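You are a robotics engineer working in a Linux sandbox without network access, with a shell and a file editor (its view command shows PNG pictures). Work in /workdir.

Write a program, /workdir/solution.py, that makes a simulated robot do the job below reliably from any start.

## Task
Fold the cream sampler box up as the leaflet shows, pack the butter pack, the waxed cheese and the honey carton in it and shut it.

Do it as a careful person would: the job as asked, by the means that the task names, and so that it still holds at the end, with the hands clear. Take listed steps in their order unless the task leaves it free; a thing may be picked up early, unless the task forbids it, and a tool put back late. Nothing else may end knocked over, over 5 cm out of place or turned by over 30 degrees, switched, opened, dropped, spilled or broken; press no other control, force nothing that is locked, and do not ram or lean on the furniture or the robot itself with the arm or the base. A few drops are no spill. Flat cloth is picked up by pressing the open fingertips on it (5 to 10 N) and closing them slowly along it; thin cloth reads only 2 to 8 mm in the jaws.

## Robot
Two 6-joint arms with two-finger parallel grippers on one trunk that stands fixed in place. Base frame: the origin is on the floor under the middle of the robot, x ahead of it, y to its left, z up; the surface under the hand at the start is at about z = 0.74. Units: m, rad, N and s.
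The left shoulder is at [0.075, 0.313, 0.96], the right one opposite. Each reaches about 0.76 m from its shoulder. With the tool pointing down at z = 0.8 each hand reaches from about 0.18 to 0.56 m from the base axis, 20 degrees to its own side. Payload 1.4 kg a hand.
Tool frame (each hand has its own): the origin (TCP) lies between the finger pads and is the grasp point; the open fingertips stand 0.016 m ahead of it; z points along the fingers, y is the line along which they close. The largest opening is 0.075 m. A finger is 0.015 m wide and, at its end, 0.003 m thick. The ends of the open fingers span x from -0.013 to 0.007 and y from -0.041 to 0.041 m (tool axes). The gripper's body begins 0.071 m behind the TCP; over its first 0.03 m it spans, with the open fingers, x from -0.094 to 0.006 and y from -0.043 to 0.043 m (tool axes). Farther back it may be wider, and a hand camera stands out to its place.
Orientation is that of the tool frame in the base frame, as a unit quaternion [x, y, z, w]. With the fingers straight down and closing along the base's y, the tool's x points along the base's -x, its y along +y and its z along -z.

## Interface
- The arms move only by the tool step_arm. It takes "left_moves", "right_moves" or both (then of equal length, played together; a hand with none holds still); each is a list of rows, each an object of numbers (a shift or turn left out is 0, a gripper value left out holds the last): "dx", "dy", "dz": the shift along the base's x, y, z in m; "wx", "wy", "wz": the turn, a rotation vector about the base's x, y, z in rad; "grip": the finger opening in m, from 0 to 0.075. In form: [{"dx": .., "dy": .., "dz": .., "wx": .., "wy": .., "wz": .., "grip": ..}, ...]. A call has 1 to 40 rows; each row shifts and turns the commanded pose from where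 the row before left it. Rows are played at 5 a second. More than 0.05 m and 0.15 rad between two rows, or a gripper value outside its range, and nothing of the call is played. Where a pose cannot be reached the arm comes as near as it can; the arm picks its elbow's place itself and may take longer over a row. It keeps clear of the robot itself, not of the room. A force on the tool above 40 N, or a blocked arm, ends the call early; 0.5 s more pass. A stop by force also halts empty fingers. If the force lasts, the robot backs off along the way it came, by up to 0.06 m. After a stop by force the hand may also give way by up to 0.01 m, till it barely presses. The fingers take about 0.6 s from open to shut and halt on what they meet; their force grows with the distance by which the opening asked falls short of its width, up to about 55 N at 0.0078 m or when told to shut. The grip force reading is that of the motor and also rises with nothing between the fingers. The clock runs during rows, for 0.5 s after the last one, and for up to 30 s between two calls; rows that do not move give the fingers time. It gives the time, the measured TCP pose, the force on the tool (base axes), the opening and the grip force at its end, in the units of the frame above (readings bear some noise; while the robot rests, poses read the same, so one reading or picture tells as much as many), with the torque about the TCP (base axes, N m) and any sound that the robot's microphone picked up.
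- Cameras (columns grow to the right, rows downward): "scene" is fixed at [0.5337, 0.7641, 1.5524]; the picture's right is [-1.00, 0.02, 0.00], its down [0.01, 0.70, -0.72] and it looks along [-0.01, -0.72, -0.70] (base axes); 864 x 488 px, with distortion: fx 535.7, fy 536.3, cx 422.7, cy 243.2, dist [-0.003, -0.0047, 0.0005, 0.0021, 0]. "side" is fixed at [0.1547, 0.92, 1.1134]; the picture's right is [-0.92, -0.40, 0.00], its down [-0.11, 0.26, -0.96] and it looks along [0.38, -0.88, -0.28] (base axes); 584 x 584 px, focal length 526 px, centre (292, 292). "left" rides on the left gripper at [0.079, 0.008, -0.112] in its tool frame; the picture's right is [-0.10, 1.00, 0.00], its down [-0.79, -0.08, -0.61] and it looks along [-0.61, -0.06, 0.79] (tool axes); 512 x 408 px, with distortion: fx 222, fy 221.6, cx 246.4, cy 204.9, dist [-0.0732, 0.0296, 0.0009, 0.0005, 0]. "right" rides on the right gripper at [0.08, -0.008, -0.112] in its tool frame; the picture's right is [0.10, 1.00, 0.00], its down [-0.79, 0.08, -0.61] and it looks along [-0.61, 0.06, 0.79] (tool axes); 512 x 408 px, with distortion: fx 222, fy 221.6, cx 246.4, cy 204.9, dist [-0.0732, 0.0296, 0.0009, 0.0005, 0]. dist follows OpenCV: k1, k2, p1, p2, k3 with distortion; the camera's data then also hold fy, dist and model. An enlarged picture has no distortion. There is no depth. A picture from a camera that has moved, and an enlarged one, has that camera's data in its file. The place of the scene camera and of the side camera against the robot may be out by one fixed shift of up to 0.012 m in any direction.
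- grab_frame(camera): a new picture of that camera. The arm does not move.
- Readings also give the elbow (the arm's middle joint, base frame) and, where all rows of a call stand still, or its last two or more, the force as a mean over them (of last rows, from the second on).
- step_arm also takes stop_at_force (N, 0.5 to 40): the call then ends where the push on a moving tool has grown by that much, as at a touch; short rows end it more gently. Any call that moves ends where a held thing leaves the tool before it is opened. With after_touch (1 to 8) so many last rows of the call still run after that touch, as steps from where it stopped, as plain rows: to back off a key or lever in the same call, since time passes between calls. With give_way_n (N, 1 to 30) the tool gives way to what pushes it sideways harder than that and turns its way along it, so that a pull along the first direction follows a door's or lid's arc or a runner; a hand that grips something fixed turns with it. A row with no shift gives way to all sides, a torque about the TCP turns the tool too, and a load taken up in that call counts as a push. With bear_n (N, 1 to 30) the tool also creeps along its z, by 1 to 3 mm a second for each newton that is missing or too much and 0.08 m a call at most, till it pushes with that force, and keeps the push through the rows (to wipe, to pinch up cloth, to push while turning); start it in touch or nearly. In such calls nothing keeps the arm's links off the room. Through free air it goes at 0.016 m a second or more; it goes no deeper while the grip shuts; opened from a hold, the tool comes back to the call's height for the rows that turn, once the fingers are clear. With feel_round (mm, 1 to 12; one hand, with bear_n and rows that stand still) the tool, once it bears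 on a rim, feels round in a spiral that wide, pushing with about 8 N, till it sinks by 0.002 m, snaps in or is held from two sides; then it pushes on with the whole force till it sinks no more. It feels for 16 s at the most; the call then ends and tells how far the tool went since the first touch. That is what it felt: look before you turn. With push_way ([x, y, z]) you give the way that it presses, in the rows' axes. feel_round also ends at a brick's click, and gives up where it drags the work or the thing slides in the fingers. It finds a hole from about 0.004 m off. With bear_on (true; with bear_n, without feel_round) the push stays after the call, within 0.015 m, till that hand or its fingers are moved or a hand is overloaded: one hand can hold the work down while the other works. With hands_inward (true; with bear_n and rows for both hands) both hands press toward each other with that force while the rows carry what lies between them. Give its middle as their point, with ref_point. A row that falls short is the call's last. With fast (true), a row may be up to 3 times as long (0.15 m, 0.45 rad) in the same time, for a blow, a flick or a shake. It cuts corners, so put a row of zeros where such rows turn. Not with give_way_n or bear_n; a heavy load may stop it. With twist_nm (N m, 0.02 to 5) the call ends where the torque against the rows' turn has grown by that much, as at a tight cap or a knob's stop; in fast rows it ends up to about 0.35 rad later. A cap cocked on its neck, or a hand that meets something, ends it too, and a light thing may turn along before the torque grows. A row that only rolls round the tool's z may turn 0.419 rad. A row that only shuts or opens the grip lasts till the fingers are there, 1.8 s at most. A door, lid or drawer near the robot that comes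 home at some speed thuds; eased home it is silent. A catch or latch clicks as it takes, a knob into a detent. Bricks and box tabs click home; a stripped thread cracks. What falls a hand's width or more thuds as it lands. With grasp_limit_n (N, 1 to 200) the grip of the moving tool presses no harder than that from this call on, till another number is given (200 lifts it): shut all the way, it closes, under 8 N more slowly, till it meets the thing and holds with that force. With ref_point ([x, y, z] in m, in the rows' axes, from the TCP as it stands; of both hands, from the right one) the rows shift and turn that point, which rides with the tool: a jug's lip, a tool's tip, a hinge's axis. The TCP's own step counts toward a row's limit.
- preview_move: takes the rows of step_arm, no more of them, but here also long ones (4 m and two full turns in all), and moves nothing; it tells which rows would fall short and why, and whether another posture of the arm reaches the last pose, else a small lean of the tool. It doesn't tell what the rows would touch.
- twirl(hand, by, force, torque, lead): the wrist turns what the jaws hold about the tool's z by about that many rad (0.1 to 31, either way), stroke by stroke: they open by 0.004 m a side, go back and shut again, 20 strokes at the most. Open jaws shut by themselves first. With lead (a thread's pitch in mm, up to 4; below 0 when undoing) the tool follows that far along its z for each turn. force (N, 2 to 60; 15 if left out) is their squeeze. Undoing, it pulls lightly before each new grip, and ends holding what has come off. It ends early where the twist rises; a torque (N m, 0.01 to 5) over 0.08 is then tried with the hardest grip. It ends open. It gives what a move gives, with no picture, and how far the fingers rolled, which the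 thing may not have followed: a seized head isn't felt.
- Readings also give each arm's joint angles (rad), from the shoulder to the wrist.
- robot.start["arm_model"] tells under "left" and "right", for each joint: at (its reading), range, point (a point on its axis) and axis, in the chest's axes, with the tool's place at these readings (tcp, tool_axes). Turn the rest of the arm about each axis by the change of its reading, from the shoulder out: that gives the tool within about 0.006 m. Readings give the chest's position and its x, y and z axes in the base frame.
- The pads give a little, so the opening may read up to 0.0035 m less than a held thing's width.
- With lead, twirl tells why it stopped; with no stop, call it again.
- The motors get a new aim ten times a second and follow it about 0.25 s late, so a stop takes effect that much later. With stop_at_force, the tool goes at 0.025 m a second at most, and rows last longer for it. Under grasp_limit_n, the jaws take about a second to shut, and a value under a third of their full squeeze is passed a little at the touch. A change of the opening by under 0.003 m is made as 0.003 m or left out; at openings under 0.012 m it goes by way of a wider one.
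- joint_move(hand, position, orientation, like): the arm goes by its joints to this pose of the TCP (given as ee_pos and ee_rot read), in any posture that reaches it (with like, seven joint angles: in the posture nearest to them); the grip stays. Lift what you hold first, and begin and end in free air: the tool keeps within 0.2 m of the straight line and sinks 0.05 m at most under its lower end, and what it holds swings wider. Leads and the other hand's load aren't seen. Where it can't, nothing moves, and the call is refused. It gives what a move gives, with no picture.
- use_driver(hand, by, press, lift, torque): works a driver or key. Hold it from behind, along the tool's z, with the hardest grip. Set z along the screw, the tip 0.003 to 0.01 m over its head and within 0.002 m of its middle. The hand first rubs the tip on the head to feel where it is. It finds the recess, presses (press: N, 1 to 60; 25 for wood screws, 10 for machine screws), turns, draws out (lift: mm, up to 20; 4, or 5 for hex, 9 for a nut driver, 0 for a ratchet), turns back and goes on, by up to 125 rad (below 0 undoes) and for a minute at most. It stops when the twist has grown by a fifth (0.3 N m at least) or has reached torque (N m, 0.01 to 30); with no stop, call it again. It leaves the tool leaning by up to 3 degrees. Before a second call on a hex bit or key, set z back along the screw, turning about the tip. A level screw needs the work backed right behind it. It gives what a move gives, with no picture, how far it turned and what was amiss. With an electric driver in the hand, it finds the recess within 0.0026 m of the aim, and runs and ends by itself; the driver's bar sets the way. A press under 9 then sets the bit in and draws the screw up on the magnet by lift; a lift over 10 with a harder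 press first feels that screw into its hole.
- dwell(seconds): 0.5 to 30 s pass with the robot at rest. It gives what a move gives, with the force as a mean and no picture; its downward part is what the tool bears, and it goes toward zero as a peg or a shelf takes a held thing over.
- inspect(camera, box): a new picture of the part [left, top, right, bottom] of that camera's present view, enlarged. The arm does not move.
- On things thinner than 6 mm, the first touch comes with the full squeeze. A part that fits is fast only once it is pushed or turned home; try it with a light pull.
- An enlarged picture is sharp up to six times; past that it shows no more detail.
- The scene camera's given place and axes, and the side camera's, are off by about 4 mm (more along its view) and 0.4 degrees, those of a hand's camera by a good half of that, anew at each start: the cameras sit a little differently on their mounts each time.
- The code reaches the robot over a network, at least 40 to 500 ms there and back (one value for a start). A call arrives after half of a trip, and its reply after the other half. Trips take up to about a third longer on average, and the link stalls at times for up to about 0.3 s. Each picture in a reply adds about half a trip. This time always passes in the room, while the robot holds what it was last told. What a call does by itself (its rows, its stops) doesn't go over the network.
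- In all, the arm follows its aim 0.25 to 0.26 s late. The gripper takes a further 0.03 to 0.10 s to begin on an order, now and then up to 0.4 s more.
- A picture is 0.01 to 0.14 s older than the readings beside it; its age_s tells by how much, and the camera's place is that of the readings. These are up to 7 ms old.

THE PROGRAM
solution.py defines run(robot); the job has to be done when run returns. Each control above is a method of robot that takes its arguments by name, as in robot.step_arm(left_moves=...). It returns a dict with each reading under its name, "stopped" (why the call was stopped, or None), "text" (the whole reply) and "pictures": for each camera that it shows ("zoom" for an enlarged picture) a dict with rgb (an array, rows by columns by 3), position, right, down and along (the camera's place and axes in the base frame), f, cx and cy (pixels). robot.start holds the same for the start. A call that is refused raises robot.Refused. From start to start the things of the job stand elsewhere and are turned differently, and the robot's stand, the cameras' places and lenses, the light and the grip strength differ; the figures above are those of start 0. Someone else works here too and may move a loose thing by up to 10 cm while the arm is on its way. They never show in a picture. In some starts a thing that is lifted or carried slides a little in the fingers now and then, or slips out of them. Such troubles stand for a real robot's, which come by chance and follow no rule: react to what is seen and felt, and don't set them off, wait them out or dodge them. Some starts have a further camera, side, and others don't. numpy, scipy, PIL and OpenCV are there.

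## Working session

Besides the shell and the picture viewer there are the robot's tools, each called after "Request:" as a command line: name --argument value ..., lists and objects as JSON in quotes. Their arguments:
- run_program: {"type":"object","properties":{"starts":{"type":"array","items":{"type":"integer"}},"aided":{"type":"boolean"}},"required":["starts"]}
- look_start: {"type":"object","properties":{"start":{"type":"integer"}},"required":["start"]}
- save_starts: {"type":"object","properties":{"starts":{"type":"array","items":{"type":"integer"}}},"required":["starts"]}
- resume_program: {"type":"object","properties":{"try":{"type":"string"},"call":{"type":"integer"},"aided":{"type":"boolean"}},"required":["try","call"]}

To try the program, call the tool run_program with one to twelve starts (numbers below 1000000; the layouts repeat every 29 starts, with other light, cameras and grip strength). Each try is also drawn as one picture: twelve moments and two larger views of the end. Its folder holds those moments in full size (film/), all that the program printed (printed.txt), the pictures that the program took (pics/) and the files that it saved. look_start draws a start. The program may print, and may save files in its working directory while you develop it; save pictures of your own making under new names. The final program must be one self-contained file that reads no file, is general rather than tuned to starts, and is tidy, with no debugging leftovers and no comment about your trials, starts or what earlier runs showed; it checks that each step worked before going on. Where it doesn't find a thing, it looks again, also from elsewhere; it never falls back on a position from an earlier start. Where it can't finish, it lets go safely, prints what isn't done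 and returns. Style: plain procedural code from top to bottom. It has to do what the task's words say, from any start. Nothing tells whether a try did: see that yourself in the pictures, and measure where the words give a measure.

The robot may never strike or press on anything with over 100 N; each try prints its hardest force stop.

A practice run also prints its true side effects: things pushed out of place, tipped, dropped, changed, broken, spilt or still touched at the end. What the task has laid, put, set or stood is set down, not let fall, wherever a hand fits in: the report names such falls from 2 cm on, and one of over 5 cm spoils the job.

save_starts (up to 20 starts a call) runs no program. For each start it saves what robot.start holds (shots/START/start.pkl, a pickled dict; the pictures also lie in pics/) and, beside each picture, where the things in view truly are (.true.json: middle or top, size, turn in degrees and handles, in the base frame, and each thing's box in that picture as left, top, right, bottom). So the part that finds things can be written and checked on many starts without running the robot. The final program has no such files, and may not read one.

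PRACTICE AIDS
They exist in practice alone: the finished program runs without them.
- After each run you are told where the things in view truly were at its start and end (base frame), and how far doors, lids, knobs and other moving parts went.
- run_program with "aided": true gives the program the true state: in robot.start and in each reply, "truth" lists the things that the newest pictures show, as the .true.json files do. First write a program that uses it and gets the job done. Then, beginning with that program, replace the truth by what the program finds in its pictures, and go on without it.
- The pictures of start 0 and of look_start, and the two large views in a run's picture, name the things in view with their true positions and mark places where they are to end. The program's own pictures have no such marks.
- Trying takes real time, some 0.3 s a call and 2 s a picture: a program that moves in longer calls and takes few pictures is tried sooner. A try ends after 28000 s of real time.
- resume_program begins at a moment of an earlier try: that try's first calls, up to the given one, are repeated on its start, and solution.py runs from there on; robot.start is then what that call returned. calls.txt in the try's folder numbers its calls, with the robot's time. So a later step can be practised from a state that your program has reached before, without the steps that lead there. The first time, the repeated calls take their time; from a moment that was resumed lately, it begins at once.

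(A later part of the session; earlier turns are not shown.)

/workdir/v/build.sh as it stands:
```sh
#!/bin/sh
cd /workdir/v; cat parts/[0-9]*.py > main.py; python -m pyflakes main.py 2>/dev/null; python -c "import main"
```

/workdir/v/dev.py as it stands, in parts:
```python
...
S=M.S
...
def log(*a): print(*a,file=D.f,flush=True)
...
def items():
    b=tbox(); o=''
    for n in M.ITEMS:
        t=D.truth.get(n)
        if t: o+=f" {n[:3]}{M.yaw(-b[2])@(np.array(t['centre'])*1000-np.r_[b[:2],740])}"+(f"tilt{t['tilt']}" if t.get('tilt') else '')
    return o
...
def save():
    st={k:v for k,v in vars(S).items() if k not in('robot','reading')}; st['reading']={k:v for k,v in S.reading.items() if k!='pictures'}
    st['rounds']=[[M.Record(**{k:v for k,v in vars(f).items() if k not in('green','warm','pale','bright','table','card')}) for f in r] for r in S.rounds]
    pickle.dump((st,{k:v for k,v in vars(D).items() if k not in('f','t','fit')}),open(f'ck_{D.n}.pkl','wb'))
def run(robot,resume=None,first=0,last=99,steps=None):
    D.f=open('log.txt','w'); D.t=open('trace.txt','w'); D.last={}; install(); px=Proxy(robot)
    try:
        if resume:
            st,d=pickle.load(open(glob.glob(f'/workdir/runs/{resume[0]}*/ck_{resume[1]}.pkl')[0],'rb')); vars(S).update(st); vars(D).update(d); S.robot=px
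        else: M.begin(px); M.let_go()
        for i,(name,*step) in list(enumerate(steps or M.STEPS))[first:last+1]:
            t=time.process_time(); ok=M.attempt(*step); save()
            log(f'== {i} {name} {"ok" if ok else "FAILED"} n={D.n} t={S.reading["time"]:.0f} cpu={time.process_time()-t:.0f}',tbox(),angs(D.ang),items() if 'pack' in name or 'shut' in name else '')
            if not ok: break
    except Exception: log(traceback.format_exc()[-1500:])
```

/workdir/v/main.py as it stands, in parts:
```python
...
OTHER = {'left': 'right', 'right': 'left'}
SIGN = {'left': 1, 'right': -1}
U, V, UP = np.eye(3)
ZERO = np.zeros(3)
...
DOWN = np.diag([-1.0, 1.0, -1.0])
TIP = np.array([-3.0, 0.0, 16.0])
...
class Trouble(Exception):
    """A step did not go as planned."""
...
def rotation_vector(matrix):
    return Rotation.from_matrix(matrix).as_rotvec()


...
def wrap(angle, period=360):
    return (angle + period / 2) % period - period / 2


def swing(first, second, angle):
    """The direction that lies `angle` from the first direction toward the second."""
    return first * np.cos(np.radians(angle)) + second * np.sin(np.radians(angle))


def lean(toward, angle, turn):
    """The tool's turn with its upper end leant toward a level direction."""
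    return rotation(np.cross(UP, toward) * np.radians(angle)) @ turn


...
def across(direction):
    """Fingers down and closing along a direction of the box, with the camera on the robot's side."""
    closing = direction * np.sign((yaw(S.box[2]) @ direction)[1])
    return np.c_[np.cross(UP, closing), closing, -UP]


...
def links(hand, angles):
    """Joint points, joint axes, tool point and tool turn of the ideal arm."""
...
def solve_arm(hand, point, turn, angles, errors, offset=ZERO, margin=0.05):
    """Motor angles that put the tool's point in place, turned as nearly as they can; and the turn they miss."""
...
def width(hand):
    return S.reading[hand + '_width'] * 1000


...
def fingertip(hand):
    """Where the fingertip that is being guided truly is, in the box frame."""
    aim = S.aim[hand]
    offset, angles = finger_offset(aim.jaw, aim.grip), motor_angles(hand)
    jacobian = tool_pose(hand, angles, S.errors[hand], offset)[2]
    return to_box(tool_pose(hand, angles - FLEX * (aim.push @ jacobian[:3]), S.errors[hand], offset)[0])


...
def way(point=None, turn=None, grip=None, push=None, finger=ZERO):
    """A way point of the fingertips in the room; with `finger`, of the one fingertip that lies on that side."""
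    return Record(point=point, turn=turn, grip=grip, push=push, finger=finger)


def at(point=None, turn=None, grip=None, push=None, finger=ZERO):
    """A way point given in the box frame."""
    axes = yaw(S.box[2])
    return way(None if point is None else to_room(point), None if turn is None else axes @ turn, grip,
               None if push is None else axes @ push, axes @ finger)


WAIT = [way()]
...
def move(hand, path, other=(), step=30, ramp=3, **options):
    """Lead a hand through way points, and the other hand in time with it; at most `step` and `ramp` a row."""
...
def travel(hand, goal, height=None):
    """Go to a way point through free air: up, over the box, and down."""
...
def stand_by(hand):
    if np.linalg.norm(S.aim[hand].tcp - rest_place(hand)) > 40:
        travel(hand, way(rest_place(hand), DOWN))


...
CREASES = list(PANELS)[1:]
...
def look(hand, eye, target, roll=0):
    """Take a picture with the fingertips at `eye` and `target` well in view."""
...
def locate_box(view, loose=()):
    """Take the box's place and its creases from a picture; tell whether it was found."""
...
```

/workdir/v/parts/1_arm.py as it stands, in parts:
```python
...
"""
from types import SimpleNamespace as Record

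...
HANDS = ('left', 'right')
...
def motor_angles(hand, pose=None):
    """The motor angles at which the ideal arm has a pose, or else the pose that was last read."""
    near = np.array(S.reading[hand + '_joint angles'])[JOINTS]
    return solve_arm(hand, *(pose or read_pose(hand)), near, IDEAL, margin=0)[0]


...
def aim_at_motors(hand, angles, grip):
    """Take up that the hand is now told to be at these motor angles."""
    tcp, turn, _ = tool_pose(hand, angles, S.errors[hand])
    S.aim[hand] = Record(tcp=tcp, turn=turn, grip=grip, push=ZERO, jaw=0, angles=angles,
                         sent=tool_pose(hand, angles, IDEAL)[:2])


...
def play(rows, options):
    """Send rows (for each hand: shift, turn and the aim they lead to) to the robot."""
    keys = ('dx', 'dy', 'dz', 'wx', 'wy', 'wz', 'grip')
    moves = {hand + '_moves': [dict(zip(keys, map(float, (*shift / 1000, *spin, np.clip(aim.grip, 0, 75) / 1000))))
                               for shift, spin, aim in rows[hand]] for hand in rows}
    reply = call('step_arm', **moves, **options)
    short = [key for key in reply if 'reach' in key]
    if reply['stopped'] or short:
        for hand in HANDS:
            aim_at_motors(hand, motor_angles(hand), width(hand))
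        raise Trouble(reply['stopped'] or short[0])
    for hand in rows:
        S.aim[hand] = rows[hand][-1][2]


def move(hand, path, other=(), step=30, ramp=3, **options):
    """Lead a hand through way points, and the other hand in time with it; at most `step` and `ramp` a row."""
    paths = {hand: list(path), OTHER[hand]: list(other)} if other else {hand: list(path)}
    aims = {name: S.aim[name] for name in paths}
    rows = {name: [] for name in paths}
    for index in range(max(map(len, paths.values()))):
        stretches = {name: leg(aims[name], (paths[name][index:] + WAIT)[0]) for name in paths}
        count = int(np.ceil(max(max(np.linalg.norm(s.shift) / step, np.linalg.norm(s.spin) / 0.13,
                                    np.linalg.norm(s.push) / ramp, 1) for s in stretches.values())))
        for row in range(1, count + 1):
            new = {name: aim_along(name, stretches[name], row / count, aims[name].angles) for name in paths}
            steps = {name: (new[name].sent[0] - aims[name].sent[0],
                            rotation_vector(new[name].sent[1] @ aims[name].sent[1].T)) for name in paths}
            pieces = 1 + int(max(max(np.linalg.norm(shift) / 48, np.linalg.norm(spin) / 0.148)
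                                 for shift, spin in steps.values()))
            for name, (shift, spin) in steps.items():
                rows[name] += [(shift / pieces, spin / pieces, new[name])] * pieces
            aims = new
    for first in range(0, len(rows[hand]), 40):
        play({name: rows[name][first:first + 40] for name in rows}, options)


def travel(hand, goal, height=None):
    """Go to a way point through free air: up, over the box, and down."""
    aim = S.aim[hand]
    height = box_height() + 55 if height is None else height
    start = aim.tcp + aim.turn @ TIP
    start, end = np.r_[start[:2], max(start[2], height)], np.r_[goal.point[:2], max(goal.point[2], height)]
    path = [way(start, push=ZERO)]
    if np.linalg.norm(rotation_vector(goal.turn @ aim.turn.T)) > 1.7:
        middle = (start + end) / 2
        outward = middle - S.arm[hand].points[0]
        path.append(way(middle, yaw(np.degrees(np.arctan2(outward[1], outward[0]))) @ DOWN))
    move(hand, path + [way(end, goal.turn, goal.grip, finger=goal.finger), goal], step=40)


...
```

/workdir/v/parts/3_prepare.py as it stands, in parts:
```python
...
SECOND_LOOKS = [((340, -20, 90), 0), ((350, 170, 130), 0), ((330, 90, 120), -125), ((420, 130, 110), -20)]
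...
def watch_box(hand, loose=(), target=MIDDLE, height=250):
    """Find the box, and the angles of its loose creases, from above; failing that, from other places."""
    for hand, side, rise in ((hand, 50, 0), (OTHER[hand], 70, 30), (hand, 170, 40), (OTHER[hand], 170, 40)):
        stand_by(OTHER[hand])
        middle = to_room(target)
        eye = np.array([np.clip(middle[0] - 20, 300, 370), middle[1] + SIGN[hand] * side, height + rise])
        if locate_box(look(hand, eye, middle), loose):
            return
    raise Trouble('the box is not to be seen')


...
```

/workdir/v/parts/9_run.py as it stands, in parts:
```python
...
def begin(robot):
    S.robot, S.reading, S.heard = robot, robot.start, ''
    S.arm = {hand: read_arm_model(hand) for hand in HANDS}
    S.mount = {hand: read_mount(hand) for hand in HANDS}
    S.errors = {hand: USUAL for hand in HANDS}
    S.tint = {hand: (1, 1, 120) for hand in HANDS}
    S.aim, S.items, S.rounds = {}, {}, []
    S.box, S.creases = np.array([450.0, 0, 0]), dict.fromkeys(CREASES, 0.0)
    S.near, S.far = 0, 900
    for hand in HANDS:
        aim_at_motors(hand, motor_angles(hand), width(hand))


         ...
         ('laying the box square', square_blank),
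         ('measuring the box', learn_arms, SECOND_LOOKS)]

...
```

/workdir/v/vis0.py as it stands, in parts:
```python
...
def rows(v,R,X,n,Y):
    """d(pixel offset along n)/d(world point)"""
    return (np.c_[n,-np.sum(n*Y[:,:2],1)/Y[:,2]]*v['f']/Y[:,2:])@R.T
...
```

```bash
cd /workdir && cat > v/parts/4_fold.py <<'E'
def carry_box(goal):
    """Take the box by its right wall, and slide it round to a place and heading."""
    start, spot = S.box, np.array([-25, -103, 26])
    stand_by('left')
    travel('right', at(spot + 40 * UP, DOWN, 50))
    move('right', [at(spot)], step=15)
    pinch('right', 'right wall')
    angle, path = wrap(goal[2] - start[2]), []
    for part in np.linspace(0, 1, 13):
        # The lid must have swung clear of what stands beyond it before the box moves away from the robot.
        ahead = part ** 3 if goal[0] > start[0] else 1 - (1 - part) ** 3
        S.box = start + (ahead * (goal[0] - start[0]), part * (goal[1] - start[1]), part * angle)
        path.append(at(spot, DOWN))
    move('right', path + 2 * WAIT + [at(grip=36)] + 2 * WAIT + [at(spot + 60 * UP)])


def turn_box(goal):
    for _ in range(4):
        watch_box('right')
        if np.linalg.norm(S.box[:2] - goal[:2]) < 18 and abs(wrap(S.box[2] - goal[2])) < 6:
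            return
        carry_box(goal)
    raise Trouble('the box does not come to its place')


# ---------------------------------------------------------------- folding the tray

CROSSWISE = np.array([360.0, -50, 90])
FRONT = np.array([-66.5, 0, 1.5])


def expect(hand, angles, tolerance):
    """Look whether creases have come to rest at about these angles."""
    S.creases.update(angles)
    watch_box(hand, angles)
    for name, angle in angles.items():
        if abs(S.creases[name] - angle) > tolerance:
            raise Trouble(f'the {name} stands at {S.creases[name]:.0f} degrees')


def pinch(hand, name, least=1, most=5):
    move(hand, [way(grip=0)] + 3 * WAIT)
    if not least < width(hand) < most:
        raise Trouble(f'the {name} is not in the fingers')


def hold_down(hand, point, toward, tilt, force):
    """Pin the card to the table with the shut fingertips, the hand leaning out of the other one's way."""
    stand_by(OTHER[hand])
    travel(hand, at(point + 15 * UP, lean(toward, tilt, across(toward)), 0))
    move(hand, [at(point + 3 * UP, push=-3 * UP), at(push=-force * UP)], step=6, ramp=6)


def prise_up(hand, edge, out, length, top, roll, lift):
    """Start a crease: push a finger against the panel's edge, while the other hand holds, and lift by friction."""
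    level = across(out)
    travel(hand, at(edge + 13 * out + 12 * UP, lean(out, 8, level), 50, finger=out))
    move(hand, [at(edge + 13 * out, push=-3 * UP, finger=out),
                at(edge - 3 * out, push=-6 * out - 3.5 * UP, finger=out)] + WAIT, step=6)
    move(hand, [at(fingertip(hand), push=-12 * out - 4 * UP, finger=out)], [at(push=7 * out - 20 * UP)])
    seat = fingertip(hand)
    angles = np.degrees(np.cumsum([0, 1, 2, 2, 3, 3, 4, 4] + 30 * [5]) / length)
    path = [at(seat, push=-12 * out - UP, finger=out)]
    for row, angle in enumerate(np.r_[angles[angles < top], top]):
        point = seat + length * (swing(out, UP, angle) - out)
        raising = min(lift, 1 + 0.9 * row) * np.interp(angle, (18, 35), (1, 0.4)) * swing(UP, -out, 0.6 * angle)
        path.append(at(point, lean(out, 8 - roll * angle, level), push=raising - 12 * swing(out, UP, 0.6 * angle),
                       finger=out))
    move(hand, path, ramp=6)
    move(hand, [at(push=ZERO), at(point + 25 * out + 5 * UP, lean(out, 8, level), finger=out)], [at(push=-20 * UP)],
         ramp=6)


def fold_side(hand):
    """Carry a side wall well past upright with one finger, so that it springs back to nearly upright."""
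    name, out = hand + ' side', SIGN[hand] * V
    watch_box(OTHER[hand], [name])
    if S.creases[name] > 62:
        return
    hold_down(OTHER[hand], -45 * out, -out, 22, 20)
    if S.creases[name] < 16:
        prise_up(hand, 152.5 * out, out, 51, 36, 0.6, 5)
    else:
        travel(hand, at(170 * out + 40 * UP, lean(out, 40, across(out)), 70, finger=out))

    def behind(angle, push):
        turn = lean(out, np.interp(angle, (70, 120), (40, 45)), across(out))
        return at(98.5 * out + 40 * swing(out, UP, angle), turn, push=push, finger=out)

    move(hand, [at(170 * out + 25 * UP, lean(out, 40, across(out)), 70, finger=out), at(170 * out + 4 * UP, finger=out)])
    move(hand, [at(140 * out + 3 * UP, push=-2 * out, finger=out)] + WAIT, step=7)
    move(hand, [behind(angle, 3.5 * (swing(UP, -out, angle) if angle > 40 else 0.7 * UP - out))
                for angle in range(10, 141, 10)] + 11 * WAIT)
    move(hand, [behind(angle, ZERO) for angle in range(140, 59, -20)] + [at(172 * out + 70 * UP, finger=out)])
    expect(hand, {name: 73}, 11)


def twist_ear(hand, end):
    """Pinch an ear from above and twist it in."""
    out, angle = SIGN[hand] * V, S.creases[hand + ' side'] + 5
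    up, inward = swing(out, UP, angle), swing(UP, -out, angle)
    root = 63 * end * U + 101.5 * out + 1.5 * UP + 27 * up

    def on_ear(angle, rise=0):
        along = swing(end * U, inward, angle if end > 0 else max(angle, 28))
        return at(root + 28 * swing(end * U, inward, angle) + rise * up, np.c_[-along, np.cross(up, along), -up])

    start = S.creases[f'{hand} {"back" if end > 0 else "front"} ear']
    move(hand, [way(grip=35)])
    travel(hand, on_ear(start, 50))
    move(hand, [on_ear(start)], step=20)
    pinch(hand, 'ear')
    move(hand, [on_ear(angle) for angle in np.linspace(start, 150, 13)] + 4 * WAIT)
    move(hand, [on_ear(angle) for angle in np.linspace(150, 85, 6)] + [at(grip=25)] + WAIT + [on_ear(85, 60)])


def squeeze_back_ear(hand):
    """Sweep a back ear along with the open fingers astride its wall, and squeeze it flat against that."""
    out, angle = SIGN[hand] * V, S.creases[hand + ' side'] + 5
    up, inward = swing(out, UP, angle), swing(UP, -out, angle)
    wall, turn = 101.5 * out + 22 * up, lean(out, 90 - angle, DOWN)
    astride = wall + 14.5 * inward
    travel(hand, at(astride + 100 * U, turn, 52))
    move(hand, [at(astride + 60 * U, push=-2 * U), at(astride + 28 * U)] + WAIT, step=12)
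    move(hand, [at(wall + 2.5 * inward + 22 * U, grip=0, push=ZERO)] + 8 * WAIT, step=4)
    squeezed = width(hand)
    move(hand, [at(astride + 28 * U, grip=52), at(astride + 70 * U), at(astride + 70 * U + 60 * up)], step=15)
    if squeezed < 5:
        raise Trouble('the back ear was not caught')


def fold_ears(hand):
    """Fold a wall's ears in: the back one past square, to clear the back wall, and the front one short of it."""
    back, front = hand + ' back ear', hand + ' front ear'
    watch_box(OTHER[hand], [back, front])
    hold_down(OTHER[hand], -25 * U - 45 * SIGN[hand] * V, -SIGN[hand] * V, 22, 14)
    for end, name in ((-1, front), (1, back)):
        if S.creases[name] < 55:
            twist_ear(hand, end)
            S.creases[name] = 79
    squeeze_back_ear(hand)
    expect(hand, {back: 96, front: 79}, 25)


def on_front(wall, inner, reach, outside=0):
    """A point on the inner wall, for the slopes of the front wall and of the inner wall."""
    return FRONT + 53 * swing(-U, UP, wall) + reach * swing(-U, UP, inner) + outside * swing(-U, UP, inner - 90)


def front_turn(angle):
    return lean(-U, angle, across(U))


def raise_front():
    """Pinch the inner wall, which stands a little off the table, and carry the front wall upright by it."""
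    move('right', [at(FRONT - 125 * U + 30 * UP, front_turn(45), 40, finger=-U)])
    move('right', [at(FRONT - 120 * U + 6 * UP, finger=-U), at(on_front(0, 20, 30) - 4 * UP, finger=-U)], step=12)
    move('right', [at(on_front(0, 45, 28), grip=0)], step=6)
    pinch('right', 'inner wall')

    def carried(angle, push):
        return at(on_front(angle, 45 + 0.68 * angle, 28), front_turn(45 - 0.68 * angle), push=push)

    move('right', [carried(angle, U - UP) for angle in range(10, 91, 10)] + 3 * WAIT)
    move('right', [carried(angle, ZERO) for angle in (75, 60, 50)] + [at(grip=30)] + WAIT + [at(on_front(50, 80, 75))])


def roll_inner_wall():
    """Push the inner wall over until it lies level, then close the fingers on it and the front wall."""
    move('right', [at(on_front(45, 80, 75, 35), front_turn(30), 0), at(on_front(45, 80, 40, 30))])
    move('right', [at(on_front(wall, inner, 40, 5), front_turn(np.interp(inner, (110, 170), (30, 0))),
                      push=force * swing(-U, UP, inner + 90))
                   for wall, inner, force in ((45, 80, 0), (60, 100, 1.5), (75, 118, 3), (90, 135, 4), (90, 135, 4),
                                              (90, 150, 5), (90, 165, 6), (90, 180, 6), (90, 180, 6))], step=8)
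    move('right', [at(on_front(90, 180, 40, 5), grip=grip, finger=U) for grip in (15, 30, 45, 60, 60)])
    for stage in (((0, 58, 8), (12, 54, 11), (25, 50, 13)), ((35, 44, 13), (45, 38, 13), (55, 32, 12)),
                  ((65, 25, 10), (75, 18, 8))):
        move('right', [at(FRONT + 53 * UP + 7 * U + 37 * swing(U, -UP, angle), grip=grip, push=-force * UP, finger=U)
                       for angle, grip, force in stage] + WAIT, step=5)
    move('right', [at(FRONT + 4 * U + 16 * UP, push=-5 * UP)])
    pinch('right', 'rolled wall', 5, 12)


def seat_tabs():
    """Bear down while the pinch eases, so that the tabs drop into their slots; then press them home."""
    move('right', [at(push=-18 * UP)] + 2 * WAIT)
    for force in (30, 20, 14, 9, 5):
        move('right', 4 * WAIT, grasp_limit_n=force)
    move('right', [at(grip=30, push=ZERO)] + 2 * WAIT + [at(FRONT + 4 * U + 80 * UP)], ramp=8, grasp_limit_n=200)
    move('right', [at(FRONT + 9 * U + 72 * UP, grip=0)] + 2 * WAIT)
    move('right', [at(FRONT + 10 * U + 54 * UP, push=-4 * UP), at(push=-28 * UP)] + 2 * WAIT, step=6, ramp=2)
    move('right', [at(push=ZERO), at(FRONT + 10 * U + 100 * UP)], ramp=8)


def fold_front():
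    """Raise the front wall, roll the inner wall over the ears and lock its tabs in the floor."""
    watch_box('left', ['front wall', 'wall top', 'inner wall'])
    hold_down('left', 5 * U + 15 * V, U, 33, 20)
    S.heard = ''
    prise_up('right', -171.5 * U, -U, 105, 26, 0.7, 4)
    raise_front()
    roll_inner_wall()
    seat_tabs()
    S.creases.update({name: 89 for name in CREASES if name.endswith(('side', 'front ear'))})
    expect('right', {'front wall': 90, 'wall top': 90, 'inner wall': 90}, 12)
    if S.heard.count('click') < 2:
        raise Trouble('the tabs have not clicked home')

E
python - <<'E'
import re
p='/workdir/v/parts/9_run.py'; s=open(p).read()
s=s.replace("""         ('measuring the box', learn_arms, SECOND_LOOKS)]""","""         ('measuring the box', learn_arms, SECOND_LOOKS),
         ('the right side', fold_side, 'right'),
         ('the left side', fold_side, 'left'),
         ('the right ears', fold_ears, 'right'),
         ('the left ears', fold_ears, 'left'),
         ('turning the box', turn_box, CROSSWISE),
         ('the front wall', fold_front)]""")
s=s.replace("S.robot, S.reading, S.heard = robot, robot.start, ''","S.robot, S.reading, S.heard, S.watched = robot, robot.start, '', None")
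open(p,'w').write(s)
p='/workdir/v/parts/3_prepare.py'; s=open(p).read()
s=s.replace("""failing that, from other places.\"\"\"
""","""failing that, from other places.\"\"\"
    if S.watched is S.reading:
        return
""").replace("""        if locate_box(look(hand, eye, middle), loose):
""","""        if locate_box(look(hand, eye, middle), loose):
            S.watched = S.reading
""")
open(p,'w').write(s)
p='/workdir/v/dev.py'; s=open(p).read()
s=s.replace("if k not in('robot','reading')}","if k not in('robot','reading','watched')}").replace("S.robot=px\n","S.robot=px; S.watched=None\n")
open(p,'w').write(s)
E
sh v/build.sh; tail -3 runs/070_start1/calls.txt | cut -c1-150; tail -2 runs/070_start8/calls.txt | cut -c1-150; tail -2 runs/069_start0/calls.txt | cut -c1-150; tail -1 runs/069_start0/log.txt
cat > solution.py <<'E'
import sys; sys.path.insert(0,'/workdir/v')
import dev
def run(robot): dev.run(robot,resume=('070_start1',206),first=4,last=7)
E
```

```text
204 436.6 s step_arm
205 437.8 s step_arm
206 438.1 s grab_frame
159 312.1 s step_arm
160 312.2 s grab_frame
117 203.4 s step_arm
118 203.5 s grab_frame
== 3 measuring the box ok n=118 t=203 cpu=1 [345.   7.  -2.]  
```

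Request:
resume_program --try "070_start1" --call 206 --aided true

```text
start 1: the program ran to its end; ended at 617 s after 83 calls; force stops 0; side effects: none; picture: runs/071_start1/film.png
truly, at the start (base frame, m): cream sampler box middle [0.407, 0.057, 0.741], turned 109.0 degrees; butter pack middle [0.435, 0.307, 0.756], turned -62.0 degrees; cream sampler box inside top [0.406, 0.056, 0.743], turned 109.0 degrees; waxed cheese middle [0.262, 0.276, 0.756], turned 175.0 degrees; honey carton middle [0.245, -0.26, 0.756], turned -163.0 degrees; cream sampler box lid middle [0.238, -0.002, 0.741], turned to -0.0 degrees (shut 90.0, open 0.0); cream sampler box back wall middle [0.32, 0.026, 0.741], turned to -0.0 degrees (shut 90.0, open 0.0); cream sampler box left lid wing middle [0.274, -0.113, 0.741], turned to 0.0 degrees (shut 90.0, open 0.0); cream sampler box right side middle [0.365, 0.177, 0.741], turned to 0.0 degrees (shut 90.0, open 0.0); cream sampler box left back ear middle [0.363, -0.093, 0.741], turned to 0.0 degrees (shut 90.0, open 0.0); cream sampler box right back ear middle [0.279, 0.146, 0.741], turned to 0.0 degrees (shut 90.0, open 0.0); cream sampler box lid flap middle [0.16, -0.03, 0.741], turned to 0.0 degrees (shut 90.0, open 0.0); cream sampler box right lid wing middle [0.197, 0.106, 0.741], turned to 0.0 degrees (shut 90.0, open 0.0); cream sampler box right front ear middle [0.452, 0.207, 0.741], turned to -0.0 degrees (shut 90.0, open 0.0); cream sampler box left side middle [0.449, -0.063, 0.741], turned to 0.0 degrees (shut 90.0, open 0.0); cream sampler box front wall middle [0.494, 0.087, 0.741], turned to -0.0 degrees (shut 90.0, open 0.0)
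truly, at the end (base frame, m): cream sampler box middle [0.296, 0.052, 0.742], turned -95.0 degrees; butter pack middle [0.432, 0.418, 0.756], turned 1.0 degrees; cream sampler box inside top [0.297, 0.052, 0.743], turned -95.0 degrees; waxed cheese middle [0.3, 0.418, 0.756], turned -180.0 degrees; honey carton middle [0.306, -0.365, 0.756], turned -178.0 degrees; cream sampler box left side middle [0.305, 0.159, 0.766], turned to 75.2 degrees (shut 90.0, open 0.0); cream sampler box left front ear middle [0.213, 0.168, 0.766], turned to -1.0 degrees (shut 90.0, open 0.0); cream sampler box left back ear middle [0.397, 0.152, 0.766], turned to -1.0 degrees (shut 90.0, open 0.0); cream sampler box right side middle [0.286, -0.056, 0.766], turned to 75.1 degrees (shut 90.0, open 0.0); cream sampler box right back ear middle [0.378, -0.065, 0.766], turned to -1.1 degrees (shut 90.0, open 0.0); cream sampler box left lid wing middle [0.488, 0.151, 0.742], turned to 0.4 degrees (shut 90.0, open 0.0); cream sampler box right front ear middle [0.194, -0.048, 0.766], turned to -1.1 degrees (shut 90.0, open 0.0); cream sampler box front wall middle [0.204, 0.06, 0.741], turned to 0.0 degrees (shut 90.0, open 0.0); cream sampler box wall top middle [0.175, 0.062, 0.742], turned to 0.0 degrees (shut 90.0, open 0.0); cream sampler box inner wall middle [0.147, 0.065, 0.742], turned to 0.0 degrees (shut 90.0, open 0.0); cream sampler box back wall middle [0.388, 0.044, 0.742], turned to 0.0 degrees (shut 90.0, open 0.0)
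truly, parts that move: cream sampler box lid turns from 90 (shut) to 0 (open) degrees: -0 at the start, -0.1 to 0.1 on the way, -0 at the end; cream sampler box back wall turns from 90 (shut) to 0 (open) degrees: -0 at the start, -0 to 0.1 on the way, 0 at the end; cream sampler box left lid wing turns from 90 (shut) to 0 (open) degrees: 0 at the start, 0 to 0.4 on the way, 0.4 at the end; cream sampler box right side turns from 90 (shut) to 0 (open) degrees: 0 at the start, 0 to 135.9 on the way, 75.1 at the end; cream sampler box left back ear turns from 90 (shut) to 0 (open) degrees: 0 at the start, -3.7 to 0.5 on the way, -1 at the end; cream sampler box right back ear turns from 90 (shut) to 0 (open) degrees: 0 at the start, -2.8 to 0.1 on the way, -1.1 at the end; cream sampler box lid flap turns from 90 (shut) to 0 (open) degrees: 0 at the start, 0 to 0.5 on the way, 0.4 at the end; cream sampler box right lid wing turns from 90 (shut) to 0 (open) degrees: 0 at the start, 0 to 0.4 on the way, 0.3 at the end
```

```bash
cd /workdir; python v/sh.py; python v/sh.py - t 0 999 | cut -c1-210 | head -70
```

```text
# 071_start1
  209 box l ok 1.00/207 [314.5   4.1 358.8] err [ 0.1 -0.5  0. ] Rs=0/0
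  224 box r ok 0.96/182 [312.6   9.3 358.5] err [-0.8  1.8 -0.3] Rs=78/76
== 4 the right side ok n=224 t=478 cpu=1 [312.  12.  -1.] Rs=76 
  239 box l ok 0.98/181 [310.4   2.5 358.7] err [-1.  -0.1 -0.1] Ls=79/76
== 5 the left side ok n=239 t=515 cpu=0 [310.   7.  -1.] Rs=76 Ls=76 
  244 * twist_ear:1033 right hand out of reach, approached as far as the arm can row 1 (row 1: the arm would meet the robot's body; short by 0.012 m and 0.0 rad)
  244 !! fold_ears: right hand out of reach, approached as far as the arm can
  253 box l ok 0.96/172 [304.9  15.5 357.4] err [-1.4 -1.1 -0.5] Rfe=-0/-1 Rbe=-2/-1
  257 * twist_ear:1032 right hand out of reach, approached as far as the arm can row 23 (row 23: the arm would meet the robot's body; short by 0.004 m and 0.0 rad)
  257 !! fold_ears: right hand out of reach, approached as far as the arm can
  266 box l ok 0.95/173 [301.   25.4 356.4] err [-1.3 -0.2 -0.4] Rfe=-0/-1 Rbe=-2/-1
  270 * twist_ear:1032 right hand out of reach, approached as far as the arm can row 23 (row 23: the arm would meet the robot's body; short by 0.011 m and 0.0 rad)
  270 !! fold_ears: right hand out of reach, approached as far as the arm can
  279 box l ok 0.94/175 [298.   37.3 355.1] err [-1.4 -0.2 -0.7] Rfe=-1/-1 Rbe=-2/-1
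  283 * twist_ear:1032 right hand out of reach, approached as far as the arm can row 23 (row 23: the arm would meet the robot's body; short by 0.016 m and 0.0 rad)
  283 !! fold_ears: right hand out of reach, approached as far as the arm can
== 6 the right ears FAILED n=289 t=617 cpu=1 [296.  52.  -5.] Rs=75 Ls=75 
# 071_start1
207 watch_box:874 L[32.9 48.7 246.7] e[-0.9 0.9 3.3] F[0.5 -0.7 0.5] w0.0 box [0. 0.] 0
208 watch_box:874 L[32.9 48.7 246.7] e[-0.9 0.9 3.3] F[0.3 -0.3 -1.5] w0.0 box [0. 0.] 0
210 hold_down:972 L[0.6 43.8 16.8] e[-0.6 1.2 -1.8] F[0.4 0.2 0.6] w0.0 box [-0.1 0.5] 0
211 hold_down:973 L[-0.5 48.1 2.7] e[0.5 -3.1 0.3] F[0.8 0.2 21.8] w0.0 box [-0.1 0.5] 0
212 prise_up:979 R[1.1 -166.4 14.] e[-1.1 0.9 -2.] F[-0.8 -0.7 0.8] w49.9 box [-0.1 0.5] 0
213 prise_up:980 R[2.9 -148.6 -1.7] e[-2.9 -0.9 1.7] F[-0.2 -8.1 1.] w50.4 box [-0.1 0.5] 0
214 prise_up:982 R[1.8 -149.3 -1.9] e[1.2 0.7 0.2] F[2.4 -12.2 -1.2] w51.0 L[-3.7 47.7 2.3] e[3.7 -2.7 0.7] F[-2.7 8.1 19.8] w0.0 box [-0.1 0.5] 0
215 prise_up:991 R[1.7 -135.3 34.9] e[0.1 -4.2 -6.8] F[-1.8 -10.9 6.] w51.0 box [-0.1 0.5] 0 Rs=47
216 prise_up:992 R[1.6 -164.6 32.7] e[0.1 0. 0.4] F[4.1 2.3 -2.4] w49.9 L[-1. 48. 2.9] e[1. -3. 0.1] F[-0.1 2.1 22.2] w0.0 box [-0.1 0.5] 0 Rs=20
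217 fold_side:1012 R[0.9 -170. 5.2] e[-0.9 0. -1.2] F[0.5 -0.4 1.3] w69.8 box [-0.1 0.5] 0
218 fold_side:1013 R[1.7 -137.8 6.3] e[-1.7 -2.2 -3.3] F[-0.4 -1.6 -0.9] w70.0 box [-0.1 0.5] 0 Rs=22
219 fold_side:1014 R[2.1 -73.3 26.1] e[-2.1 5.4 -0.4] F[-0.1 -3.1 4.] w70.0 box [-0.1 0.5] 0 Rs=136 Rbe=-3 Rfe=-3
220 fold_side:1016 R[-0.6 -171.9 66.9] e[0.6 -0.1 3.1] F[2.9 1. -1.8] w69.8 box [-0.1 0.5] 0 Rs=76 Rbe=-1 Rfe=-1
221 stand_by:290 L[-31.5 333.7 227.6] e[0.1 1.6 2.4] F[-4.6 0.5 -2.7] w0.0 box [-1.2 3.4] 0
222 watch_box:874 R[34.4 -51.1 251.1] e[-0.4 0.7 -1.1] F[-2. -1.5 -1.3] w0.0 box [-1.2 3.4] 0
223 watch_box:874 R[34.5 -51.1 251.2] e[-0.5 0.7 -1.2] F[-2.1 -0.9 -1.2] w0.0 box [-1.2 3.4] 0
225 hold_down:972 R[1.8 -45.5 16.9] e[-1.8 0.5 -1.9] F[-0.4 -0.7 1.] w0.0 box [0.8 -1.8] 0
226 hold_down:973 R[0.2 -48.8 2.6] e[-0.2 3.8 0.4] F[-0.5 -0.8 20.6] w0.0 box [0.8 -1.8] 0
227 prise_up:979 L[1.6 165.1 13.3] e[-1.6 0.4 -1.3] F[-0.2 0.8 1.3] w50.0 box [0.8 -1.8] 0
228 prise_up:980 L[2.2 148.6 -2.2] e[-2.2 0.9 2.2] F[-1.4 7.7 1.1] w50.5 box [0.8 -1.8] 0
229 prise_up:982 L[0.8 148.7 -2.4] e[1.4 -0.1 0.2] F[-4.3 15.1 3.2] w51.2 R[-2.7 -49.2 1.6] e[2.7 4.2 1.4] F[-2.2 -7.9 20.1] w0.0 box [0.8 -1.8] 0
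230 prise_up:991 L[0.2 137.6 31.8] e[0.6 1.3 -4.2] F[-3.1 12.8 6.6] w51.1 box [0.8 -1.8] 0 Ls=42
231 prise_up:992 L[1.2 163.9 30.8] e[-0.4 0. 1.7] F[3.8 -2.9 -1.3] w50.0 R[-0.2 -48.4 2.6] e[0.2 3.4 0.4] F[0.8 -0.8 20.4] w0.0 box [0.8 -1.8] 0 Ls=17
232 fold_side:1012 L[-0.2 169.9 4.4] e[0.2 0.1 -0.4] F[-1. -0.6 0.3] w70.0 box [0.8 -1.8] 0
233 fold_side:1013 L[0.3 138.1 4.7] e[-0.3 1.9 -1.7] F[0.2 1.5 0.6] w70.0 box [0.8 -1.8] 0 Ls=20
234 fold_side:1014 L[2. 71.9 26.] e[-2. -4. -0.3] F[-0. 4. 4.7] w70.0 box [0.8 -1.8] 0 Lbe=-4 Ls=136 Lfe=-4
235 fold_side:1016 L[-1.9 170.9 66.7] e[1.9 1.1 3.3] F[-0.6 -0.6 -1.7] w70.0 box [0.8 -1.8] 0 Lbe=-1 Ls=76 Lfe=-1
236 stand_by:290 R[-12.3 -348. 228.1] e[-1.3 -1.8 1.9] F[-0. 0.8 -1.9] w0.0 box [-1.1 -6.8] 0
237 watch_box:874 L[31.5 49.6 250.7] e[0.3 -0.2 -0.7] F[-2.1 0.8 -0.9] w0.0 box [-1.1 -6.8] 0
238 watch_box:874 L[31.5 49.6 250.7] e[0.3 -0.2 -0.7] F[-1.4 1.1 -1.6] w0.0 box [-1.1 -6.8] 0
240 hold_down:972 L[-23.4 45.4 16.] e[-1.6 -0.4 -1.] F[-0.7 -0. 1.4] w0.0 box [1. 0.1] 0
241 hold_down:973 L[-25.9 48.5 2.1] e[0.9 -3.5 0.9] F[-0.2 2.3 16.5] w0.0 box [1. 0.1] 0
242 twist_ear:1031 R[-11.3 -341.6 229.] e[-1.3 -1.3 1.] F[-0.5 -0.1 -1.] w35.0 box [1. 0.1] 0
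243 twist_ear:1032 R[-88.9 -111.1 79.1] e[-2.1 0.9 -1.1] F[0.2 0.4 0.6] w35.0 box [1. 0.1] 0
245 let_go:307 L[-26.2 46.3 2.6] e[-1. 5.4 -2.7] F[-0.3 -0.3 15.4] w13.4 box [1. 0.1] 0
246 let_go:312 L[-42.1 93.9 62.1] e[15. -26.7 28.9] F[-0.2 0.9 -1.4] w14.0 box [-4.3 14.] -1
247 let_go:307 R[-89.9 -110.8 73.5] e[0.4 -0.1 0.1] F[0.9 0. -0.3] w49.0 box [-4.3 14.] -1
248 let_go:312 R[-91.6 -115.8 116.2] e[1.9 -0.2 2.2] F[-0.3 1. -1.5] w49.0 box [-4.3 14.] -1
251 watch_box:874 L[32.8 51.9 250.5] e[-0.9 -2.3 -0.5] F[-1.8 1.5 -0.9] w0.0 box [-4.3 14.] -1
252 watch_box:874 L[32.8 51.9 250.5] e[-0.9 -2.3 -0.5] F[-1.3 0.7 -1.3] w0.0 box [-4.3 14.] -1
254 hold_down:972 L[-24.1 46.4 16.9] e[-0.9 -1.4 -1.9] F[0.4 0. 0.7] w0.0 box [1.4 1.1] 0
255 hold_down:973 L[-24.9 49.6 1.8] e[-0.1 -4.6 1.2] F[-0.5 1.2 15.3] w0.0 box [1.4 1.1] 0
256 twist_ear:1031 R[-1.5 -360.8 225.5] e[-0.5 -0.7 0.5] F[-1.8 0.7 -0.5] w35.0 box [1.4 1.1] 0
258 let_go:307 L[-25.6 46.6 2.6] e[-0.7 5.7 -2.8] F[-0.3 0.3 14.7] w13.4 box [1.4 1.1] 0
259 let_go:312 L[-40.9 91.5 63.6] e[14.4 -23.7 27.4] F[-1. -0.8 -0.7] w14.0 box [-3. 9.9] -1
260 let_go:307 R[-91.1 -110.8 82.4] e[0.4 0. 0.5] F[-0.1 -1.7 1.1] w49.0 box [-3. 9.9] -1
261 let_go:312 R[-91.5 -116. 124.6] e[0.7 0.2 3.] F[-0.2 0.2 -1.5] w49.0 box [-3. 9.9] -1
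264 watch_box:874 L[30.9 49.9 250.1] e[-0.2 -0.8 -0.1] F[-0.7 1.6 -0.9] w0.0 box [-3. 9.9] -1
265 watch_box:874 L[30.9 49.9 250.1] e[-0.2 -0.8 -0.1] F[-1. 0.1 -1.1] w0.0 box [-3. 9.9] -1
267 hold_down:972 L[-23.7 45.5 16.4] e[-1.3 -0.5 -1.4] F[0.5 -0.5 1.9] w0.0 box [1.3 0.2] 0
268 hold_down:973 L[-25.6 48.7 1.9] e[0.6 -3.7 1.1] F[1.3 0.9 13.1] w0.0 box [1.3 0.2] 0
269 twist_ear:1031 R[8.8 -371.3 225.3] e[-0.3 0.2 0.6] F[-0.8 0.6 0.4] w35.0 box [1.3 0.2] 0
271 let_go:307 L[-26.4 45.4 2.5] e[-0.7 5.8 -2.8] F[0. -0.6 14.3] w13.4 box [1.3 1.2] 0
272 let_go:312 L[-40.1 89.9 65.3] e[13.1 -23.2 25.7] F[-0.8 0.3 0.1] w14.0 box [-2.4 12.] -1
273 let_go:307 R[-90.3 -111.2 89.3] e[0. 0.3 0.2] F[0.7 0. 1.1] w49.0 box [-2.4 12.] -1
274 let_go:312 R[-91.4 -116.7 131.] e[1. 0.7 3.2] F[0.7 0.5 -0.7] w49.0 box [-2.4 12.] -1
277 watch_box:874 L[31. 51. 250.8] e[-1.1 -2.3 -0.8] F[-1.7 0.8 -1.] w0.0 box [-2.4 12.] -1
278 watch_box:874 L[31. 51. 250.9] e[-1.1 -2.3 -0.9] F[-1.4 1.1 -0.5] w0.0 box [-2.4 12.] -1
280 hold_down:972 L[-24.4 44.5 16.4] e[-0.6 0.5 -1.4] F[0. -0.3 1.1] w0.0 box [1.3 0.4] 1
281 hold_down:973 L[-24.8 48.1 1.5] e[-0.2 -3.1 1.5] F[-0.6 -1.4 14.8] w0.0 box [1.3 0.4] 1
282 twist_ear:1031 R[21.1 -382.2 225.4] e[-0.3 -0.2 0.6] F[0.2 -0.5 -0.2] w35.0 box [1.3 0.4] 1
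284 let_go:307 L[-26.4 44.3 2.4] e[0.1 6. -2.8] F[0.2 -0.9 14.2] w13.4 box [1.3 0.4] 1
285 let_go:312 L[-39. 88.3 67.5] e[12.7 -22.3 23.4] F[-0.6 0.4 -1.8] w14.0 box [-1.5 10.1] 0
286 let_go:307 R[-89.2 -110.9 95.3] e[0.1 0.1 0.] F[0.4 -0.4 0.6] w49.0 box [-1.5 10.1] 0
287 let_go:312 R[-90.9 -117.1 136.4] e[1.6 1. 3.6] F[0.4 0.5 0.2] w49.0 box [-1.5 10.1] 0
```

```bash
cd /workdir
cat > solution.py <<'E'
import sys; sys.path.insert(0,'/workdir/v')
import dev, main as M, numpy as np
from main import *
def probe():
    hand='right'; aim=S.aim[hand]
    for x in (275,290,310,330):
        o=f'{x}:'
        S.box=np.array([x,0,0.])
        for a0,a in ((28,0),(45,0),(55,0),(65,0),(75,0),(45,45),(55,55),(65,65),(75,75),(90,90),(150,150)):
            out=SIGN[hand]*V; up,inward=swing(out,UP,80),swing(UP,-out,80); root=-63*U+101.5*out+28*up
            along=swing(-U,inward,a0); rows=[]; last=aim.sent
            for rise in (90,0):
                g=at(root+28*swing(-U,inward,a)+rise*up,np.c_[-along,np.cross(up,along),-up])
                q,_=solve_arm(hand,g.point,g.turn,aim.angles,S.errors[hand],TIP); p=links(hand,q)[2:]
                rows.append(dict(zip(('dx','dy','dz','wx','wy','wz'),map(float,(*(p[0]-last[0])/1000,*rotation_vector(p[1]@last[1].T))))));last=p
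            r=S.robot._r.preview_move(right_moves=rows)
            t=r['text']; o+=f' {a0}/{a}:'+('ok' if 'short' not in t or 'no row' in t.lower() else t[t.find('short by')+9:][:5])
            if x==275 and a0==28: dev.log(t[:600])
        dev.log(o)
def run(robot): dev.run(robot,resume=('070_start1',206),steps=[('p',probe)])
E
```

```text
(no output)
```

Request:
resume_program --try "070_start1" --call 206 --aided true

```text
start 1: the program ran to its end; ended at 452 s after 44 calls; force stops 0; side effects: none; picture: runs/072_start1/film.png
truly, at the start (base frame, m): cream sampler box middle [0.407, 0.057, 0.741], turned 109.0 degrees; butter pack middle [0.435, 0.307, 0.756], turned -62.0 degrees; cream sampler box inside top [0.406, 0.056, 0.743], turned 109.0 degrees; waxed cheese middle [0.262, 0.276, 0.756], turned 175.0 degrees; honey carton middle [0.245, -0.26, 0.756], turned -163.0 degrees; cream sampler box lid middle [0.238, -0.002, 0.741], turned to -0.0 degrees (shut 90.0, open 0.0); cream sampler box back wall middle [0.32, 0.026, 0.741], turned to -0.0 degrees (shut 90.0, open 0.0); cream sampler box left lid wing middle [0.274, -0.113, 0.741], turned to 0.0 degrees (shut 90.0, open 0.0); cream sampler box right side middle [0.365, 0.177, 0.741], turned to 0.0 degrees (shut 90.0, open 0.0); cream sampler box left back ear middle [0.363, -0.093, 0.741], turned to 0.0 degrees (shut 90.0, open 0.0); cream sampler box right back ear middle [0.279, 0.146, 0.741], turned to 0.0 degrees (shut 90.0, open 0.0); cream sampler box lid flap middle [0.16, -0.03, 0.741], turned to 0.0 degrees (shut 90.0, open 0.0); cream sampler box right lid wing middle [0.197, 0.106, 0.741], turned to 0.0 degrees (shut 90.0, open 0.0); cream sampler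 box right front ear middle [0.452, 0.207, 0.741], turned to -0.0 degrees (shut 90.0, open 0.0); cream sampler box left side middle [0.449, -0.063, 0.741], turned to 0.0 degrees (shut 90.0, open 0.0); cream sampler box front wall middle [0.494, 0.087, 0.741], turned to -0.0 degrees (shut 90.0, open 0.0)
truly, at the end (base frame, m): cream sampler box middle [0.313, 0.009, 0.741], turned -91.0 degrees; butter pack middle [0.432, 0.418, 0.756], turned 1.0 degrees; cream sampler box inside top [0.315, 0.009, 0.743], turned -91.0 degrees; waxed cheese middle [0.3, 0.418, 0.756], turned -180.0 degrees; honey carton middle [0.306, -0.365, 0.756], turned -178.0 degrees; cream sampler box left back ear middle [0.406, 0.135, 0.742], turned to 0.5 degrees (shut 90.0, open 0.0); cream sampler box left lid wing middle [0.497, 0.123, 0.742], turned to 0.4 degrees (shut 90.0, open 0.0); cream sampler box left side middle [0.315, 0.136, 0.742], turned to 0.2 degrees (shut 90.0, open 0.0); cream sampler box back wall middle [0.406, 0.008, 0.742], turned to 0.0 degrees (shut 90.0, open 0.0); cream sampler box lid middle [0.493, 0.007, 0.742], turned to -0.0 degrees (shut 90.0, open 0.0); cream sampler box left front ear middle [0.222, 0.137, 0.742], turned to 0.1 degrees (shut 90.0, open 0.0); cream sampler box lid flap middle [0.575, 0.006, 0.742], turned to 0.4 degrees (shut 90.0, open 0.0); cream sampler box front wall middle [0.221, 0.01, 0.742], turned to 0.0 degrees (shut 90.0, open 0.0); cream sampler box right lid wing middle [0.495, -0.109, 0.742], turned to 0.4 degrees (shut 90.0, open 0.0); cream sampler box right back ear middle [0.404, -0.119, 0.742], turned to 0.1 degrees (shut 90.0, open 0.0); cream sampler box wall top middle [0.192, 0.01, 0.742], turned to 0.0 degrees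 (shut 90.0, open 0.0)
truly, parts that move: cream sampler box lid turns from 90 (shut) to 0 (open) degrees: -0 at the start, -0 to -0 on the way, -0 at the end; cream sampler box back wall turns from 90 (shut) to 0 (open) degrees: -0 at the start, -0 to -0 on the way, 0 at the end; cream sampler box left lid wing turns from 90 (shut) to 0 (open) degrees: 0 at the start, 0 to 0.4 on the way, 0.4 at the end; cream sampler box right side turns from 90 (shut) to 0 (open) degrees: 0 at the start, 0 to 0 on the way, 0 at the end; cream sampler box left back ear turns from 90 (shut) to 0 (open) degrees: 0 at the start, 0 to 0.5 on the way, 0.5 at the end; cream sampler box right back ear turns from 90 (shut) to 0 (open) degrees: 0 at the start, 0 to 0.1 on the way, 0.1 at the end; cream sampler box lid flap turns from 90 (shut) to 0 (open) degrees: 0 at the start, 0 to 0.4 on the way, 0.4 at the end; cream sampler box right lid wing turns from 90 (shut) to 0 (open) degrees: 0 at the start, 0 to 0.4 on the way, 0.4 at the end
```

```bash
cd /workdir; cat runs/072*/log.txt
```

```text
right hand would fall short: row 2 (row 2: the arm would meet the robot's body; short by 0.071 m and 0.0 rad; no clear posture reaches the last pose from here)
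275: 28/0:0.071 45/0:0.067 55/0:0.062 65/0:0.057 75/0:0.048 45/45:0.053 55/55:0.041 65/65:0.028 75/75:0.009 90/90:ok 150/150:ok
290: 28/0:0.053 45/0:0.048 55/0:0.041 65/0:0.034 75/0:0.021 45/45:0.034 55/55:0.024 65/65:0.01  75/75:ok 90/90:ok 150/150:ok
310: 28/0:0.035 45/0:0.027 55/0:0.02  65/0:0.01  75/0:ok 45/45:0.017 55/55:0.006 65/65:ok 75/75:ok 90/90:ok 150/150:ok
330: 28/0:0.022 45/0:0.013 55/0:ok 65/0:ok 75/0:ok 45/45:ok 55/55:ok 65/65:ok 75/75:ok 90/90:ok 150/150:ok
== 0 p ok n=206 t=438 cpu=0 [313.   9.  -1.]  
```

```bash
cd /workdir
python - <<'E'
p='/workdir/v/parts/1_arm.py'; s=open(p).read()
a=s.index("    short = [key for key in reply"); b=s.index("def move(")
s=s[:a]+'''    short = [key for key in reply if 'reach' in key]
    played = min([int(re.search(r'\\d+', reply[key])[0]) for key in short], default=0)
    for hand in HANDS:
        if reply['stopped'] or any(key.startswith(hand) for key in short):
            aim_at_motors(hand, motor_angles(hand), width(hand))
        elif hand in rows:
            S.aim[hand] = rows[hand][played - 1][2]
    if reply['stopped'] or short:
        raise Trouble(reply['stopped'] or short[0])


'''+s[b:]
s=s.replace('from types import','import re\nfrom types import')
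s=s.replace("path = [way(start, push=ZERO)]","path = [way(push=ZERO)] * bool(aim.push.any()) + [way(start)]")
s=s.replace("finger=goal.finger), goal], step=40)","finger=goal.finger), goal], step=40, ramp=7)")
open(p,'w').write(s)
p='/workdir/v/parts/4_fold.py'; s=open(p).read()
a=s.index("def twist_ear"); b=s.index("def on_front")
s=s[:a]+'''def wall_axes(side):
    """The foot of a side wall, the way up along it and the way in from it, for the wall stood a little straighter."""
    out, angle = SIGN[side] * V, max(S.creases[side + ' side'] + 5, 82)
    return 101.5 * out + 1.5 * UP, swing(out, UP, angle), swing(UP, -out, angle)


def twist_ear(hand, side, end, start, facing):
    """Pinch an ear from above and twist it in; the hand's camera faces along the ear or against it."""
    foot, up, inward = wall_axes(side)

    def on_ear(angle, rise=0, grip=None):
        along = swing(end, inward, angle)
        turn = np.c_[facing * along, facing * np.cross(along, up), -up]
        return at(foot + 63 * end + (33 + 5 * facing) * along + (27 + rise) * up, turn, grip)

    travel(hand, on_ear(start, 50, 38))
    move(hand, [on_ear(start)], step=20)
    pinch(hand, 'ear')
    move(hand, [on_ear(angle) for angle in np.linspace(start, 150, 13)] + 4 * WAIT)
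    move(hand, [on_ear(angle) for angle in np.linspace(150, 85, 6)] + [at(grip=25)] + WAIT + [on_ear(85, 60)])


def fold_back_ear(hand):
    """Twist a back ear in, then squeeze it flat on its wall, so that it rests past square and clears the back wall."""
    name, out = hand + ' back ear', SIGN[hand] * V
    watch_box(OTHER[hand], [name])
    hold_down(OTHER[hand], -25 * U - 45 * out, -out, 22, 14)
    if S.creases[name] < 55:
        twist_ear(hand, hand, U, S.creases[name], -1)
    foot, up, inward = wall_axes(hand)
    astride = foot + 21 * up + 14.5 * inward
    travel(hand, at(astride + 100 * U, np.c_[-U, SIGN[hand] * -inward, -up], 52))
    move(hand, [at(astride + 60 * U, push=-2 * U), at(astride + 28 * U)] + WAIT, step=12)
    move(hand, [at(astride - 12 * inward + 22 * U, grip=0, push=ZERO)] + 8 * WAIT, step=4)
    squeezed = width(hand)
    move(hand, [at(astride + 28 * U, grip=52), at(astride + 70 * U), at(astride + 70 * U + 60 * up)], step=15)
    expect(hand, {name: 96}, 25)
    if squeezed < 5:
        raise Trouble(f'the {name} was not caught')


def fold_front_ear(side):
    """Twist a front ear in, to rest a little short of square, so that the front wall will take it along."""
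    name = side + ' front ear'
    watch_box('left', [name])
    if S.creases[name] < 55:
        hold_down('left', 135 * U, U, 25, 14)
        twist_ear('right', side, -U, S.creases[name], -SIGN[side])
        expect('right', {name: 79}, 25)


'''+s[b:]
open(p,'w').write(s)
p='/workdir/v/parts/9_run.py'; s=open(p).read()
s=s.replace("""'the right ears', fold_ears""","""'the right back ear', fold_back_ear""").replace("""'the left ears', fold_ears""","""'the left back ear', fold_back_ear""")
s=s.replace("""         ('the front wall',""","""         ('the left front ear', fold_front_ear, 'left'),
         ('the right front ear', fold_front_ear, 'right'),
         ('the front wall',""")
open(p,'w').write(s)
E
sh v/build.sh
cat > solution.py <<'E'
import sys; sys.path.insert(0,'/workdir/v')
import dev
def run(robot): dev.run(robot,resume=('071_start1',239),first=6)
E
```

```text
(no output)
```

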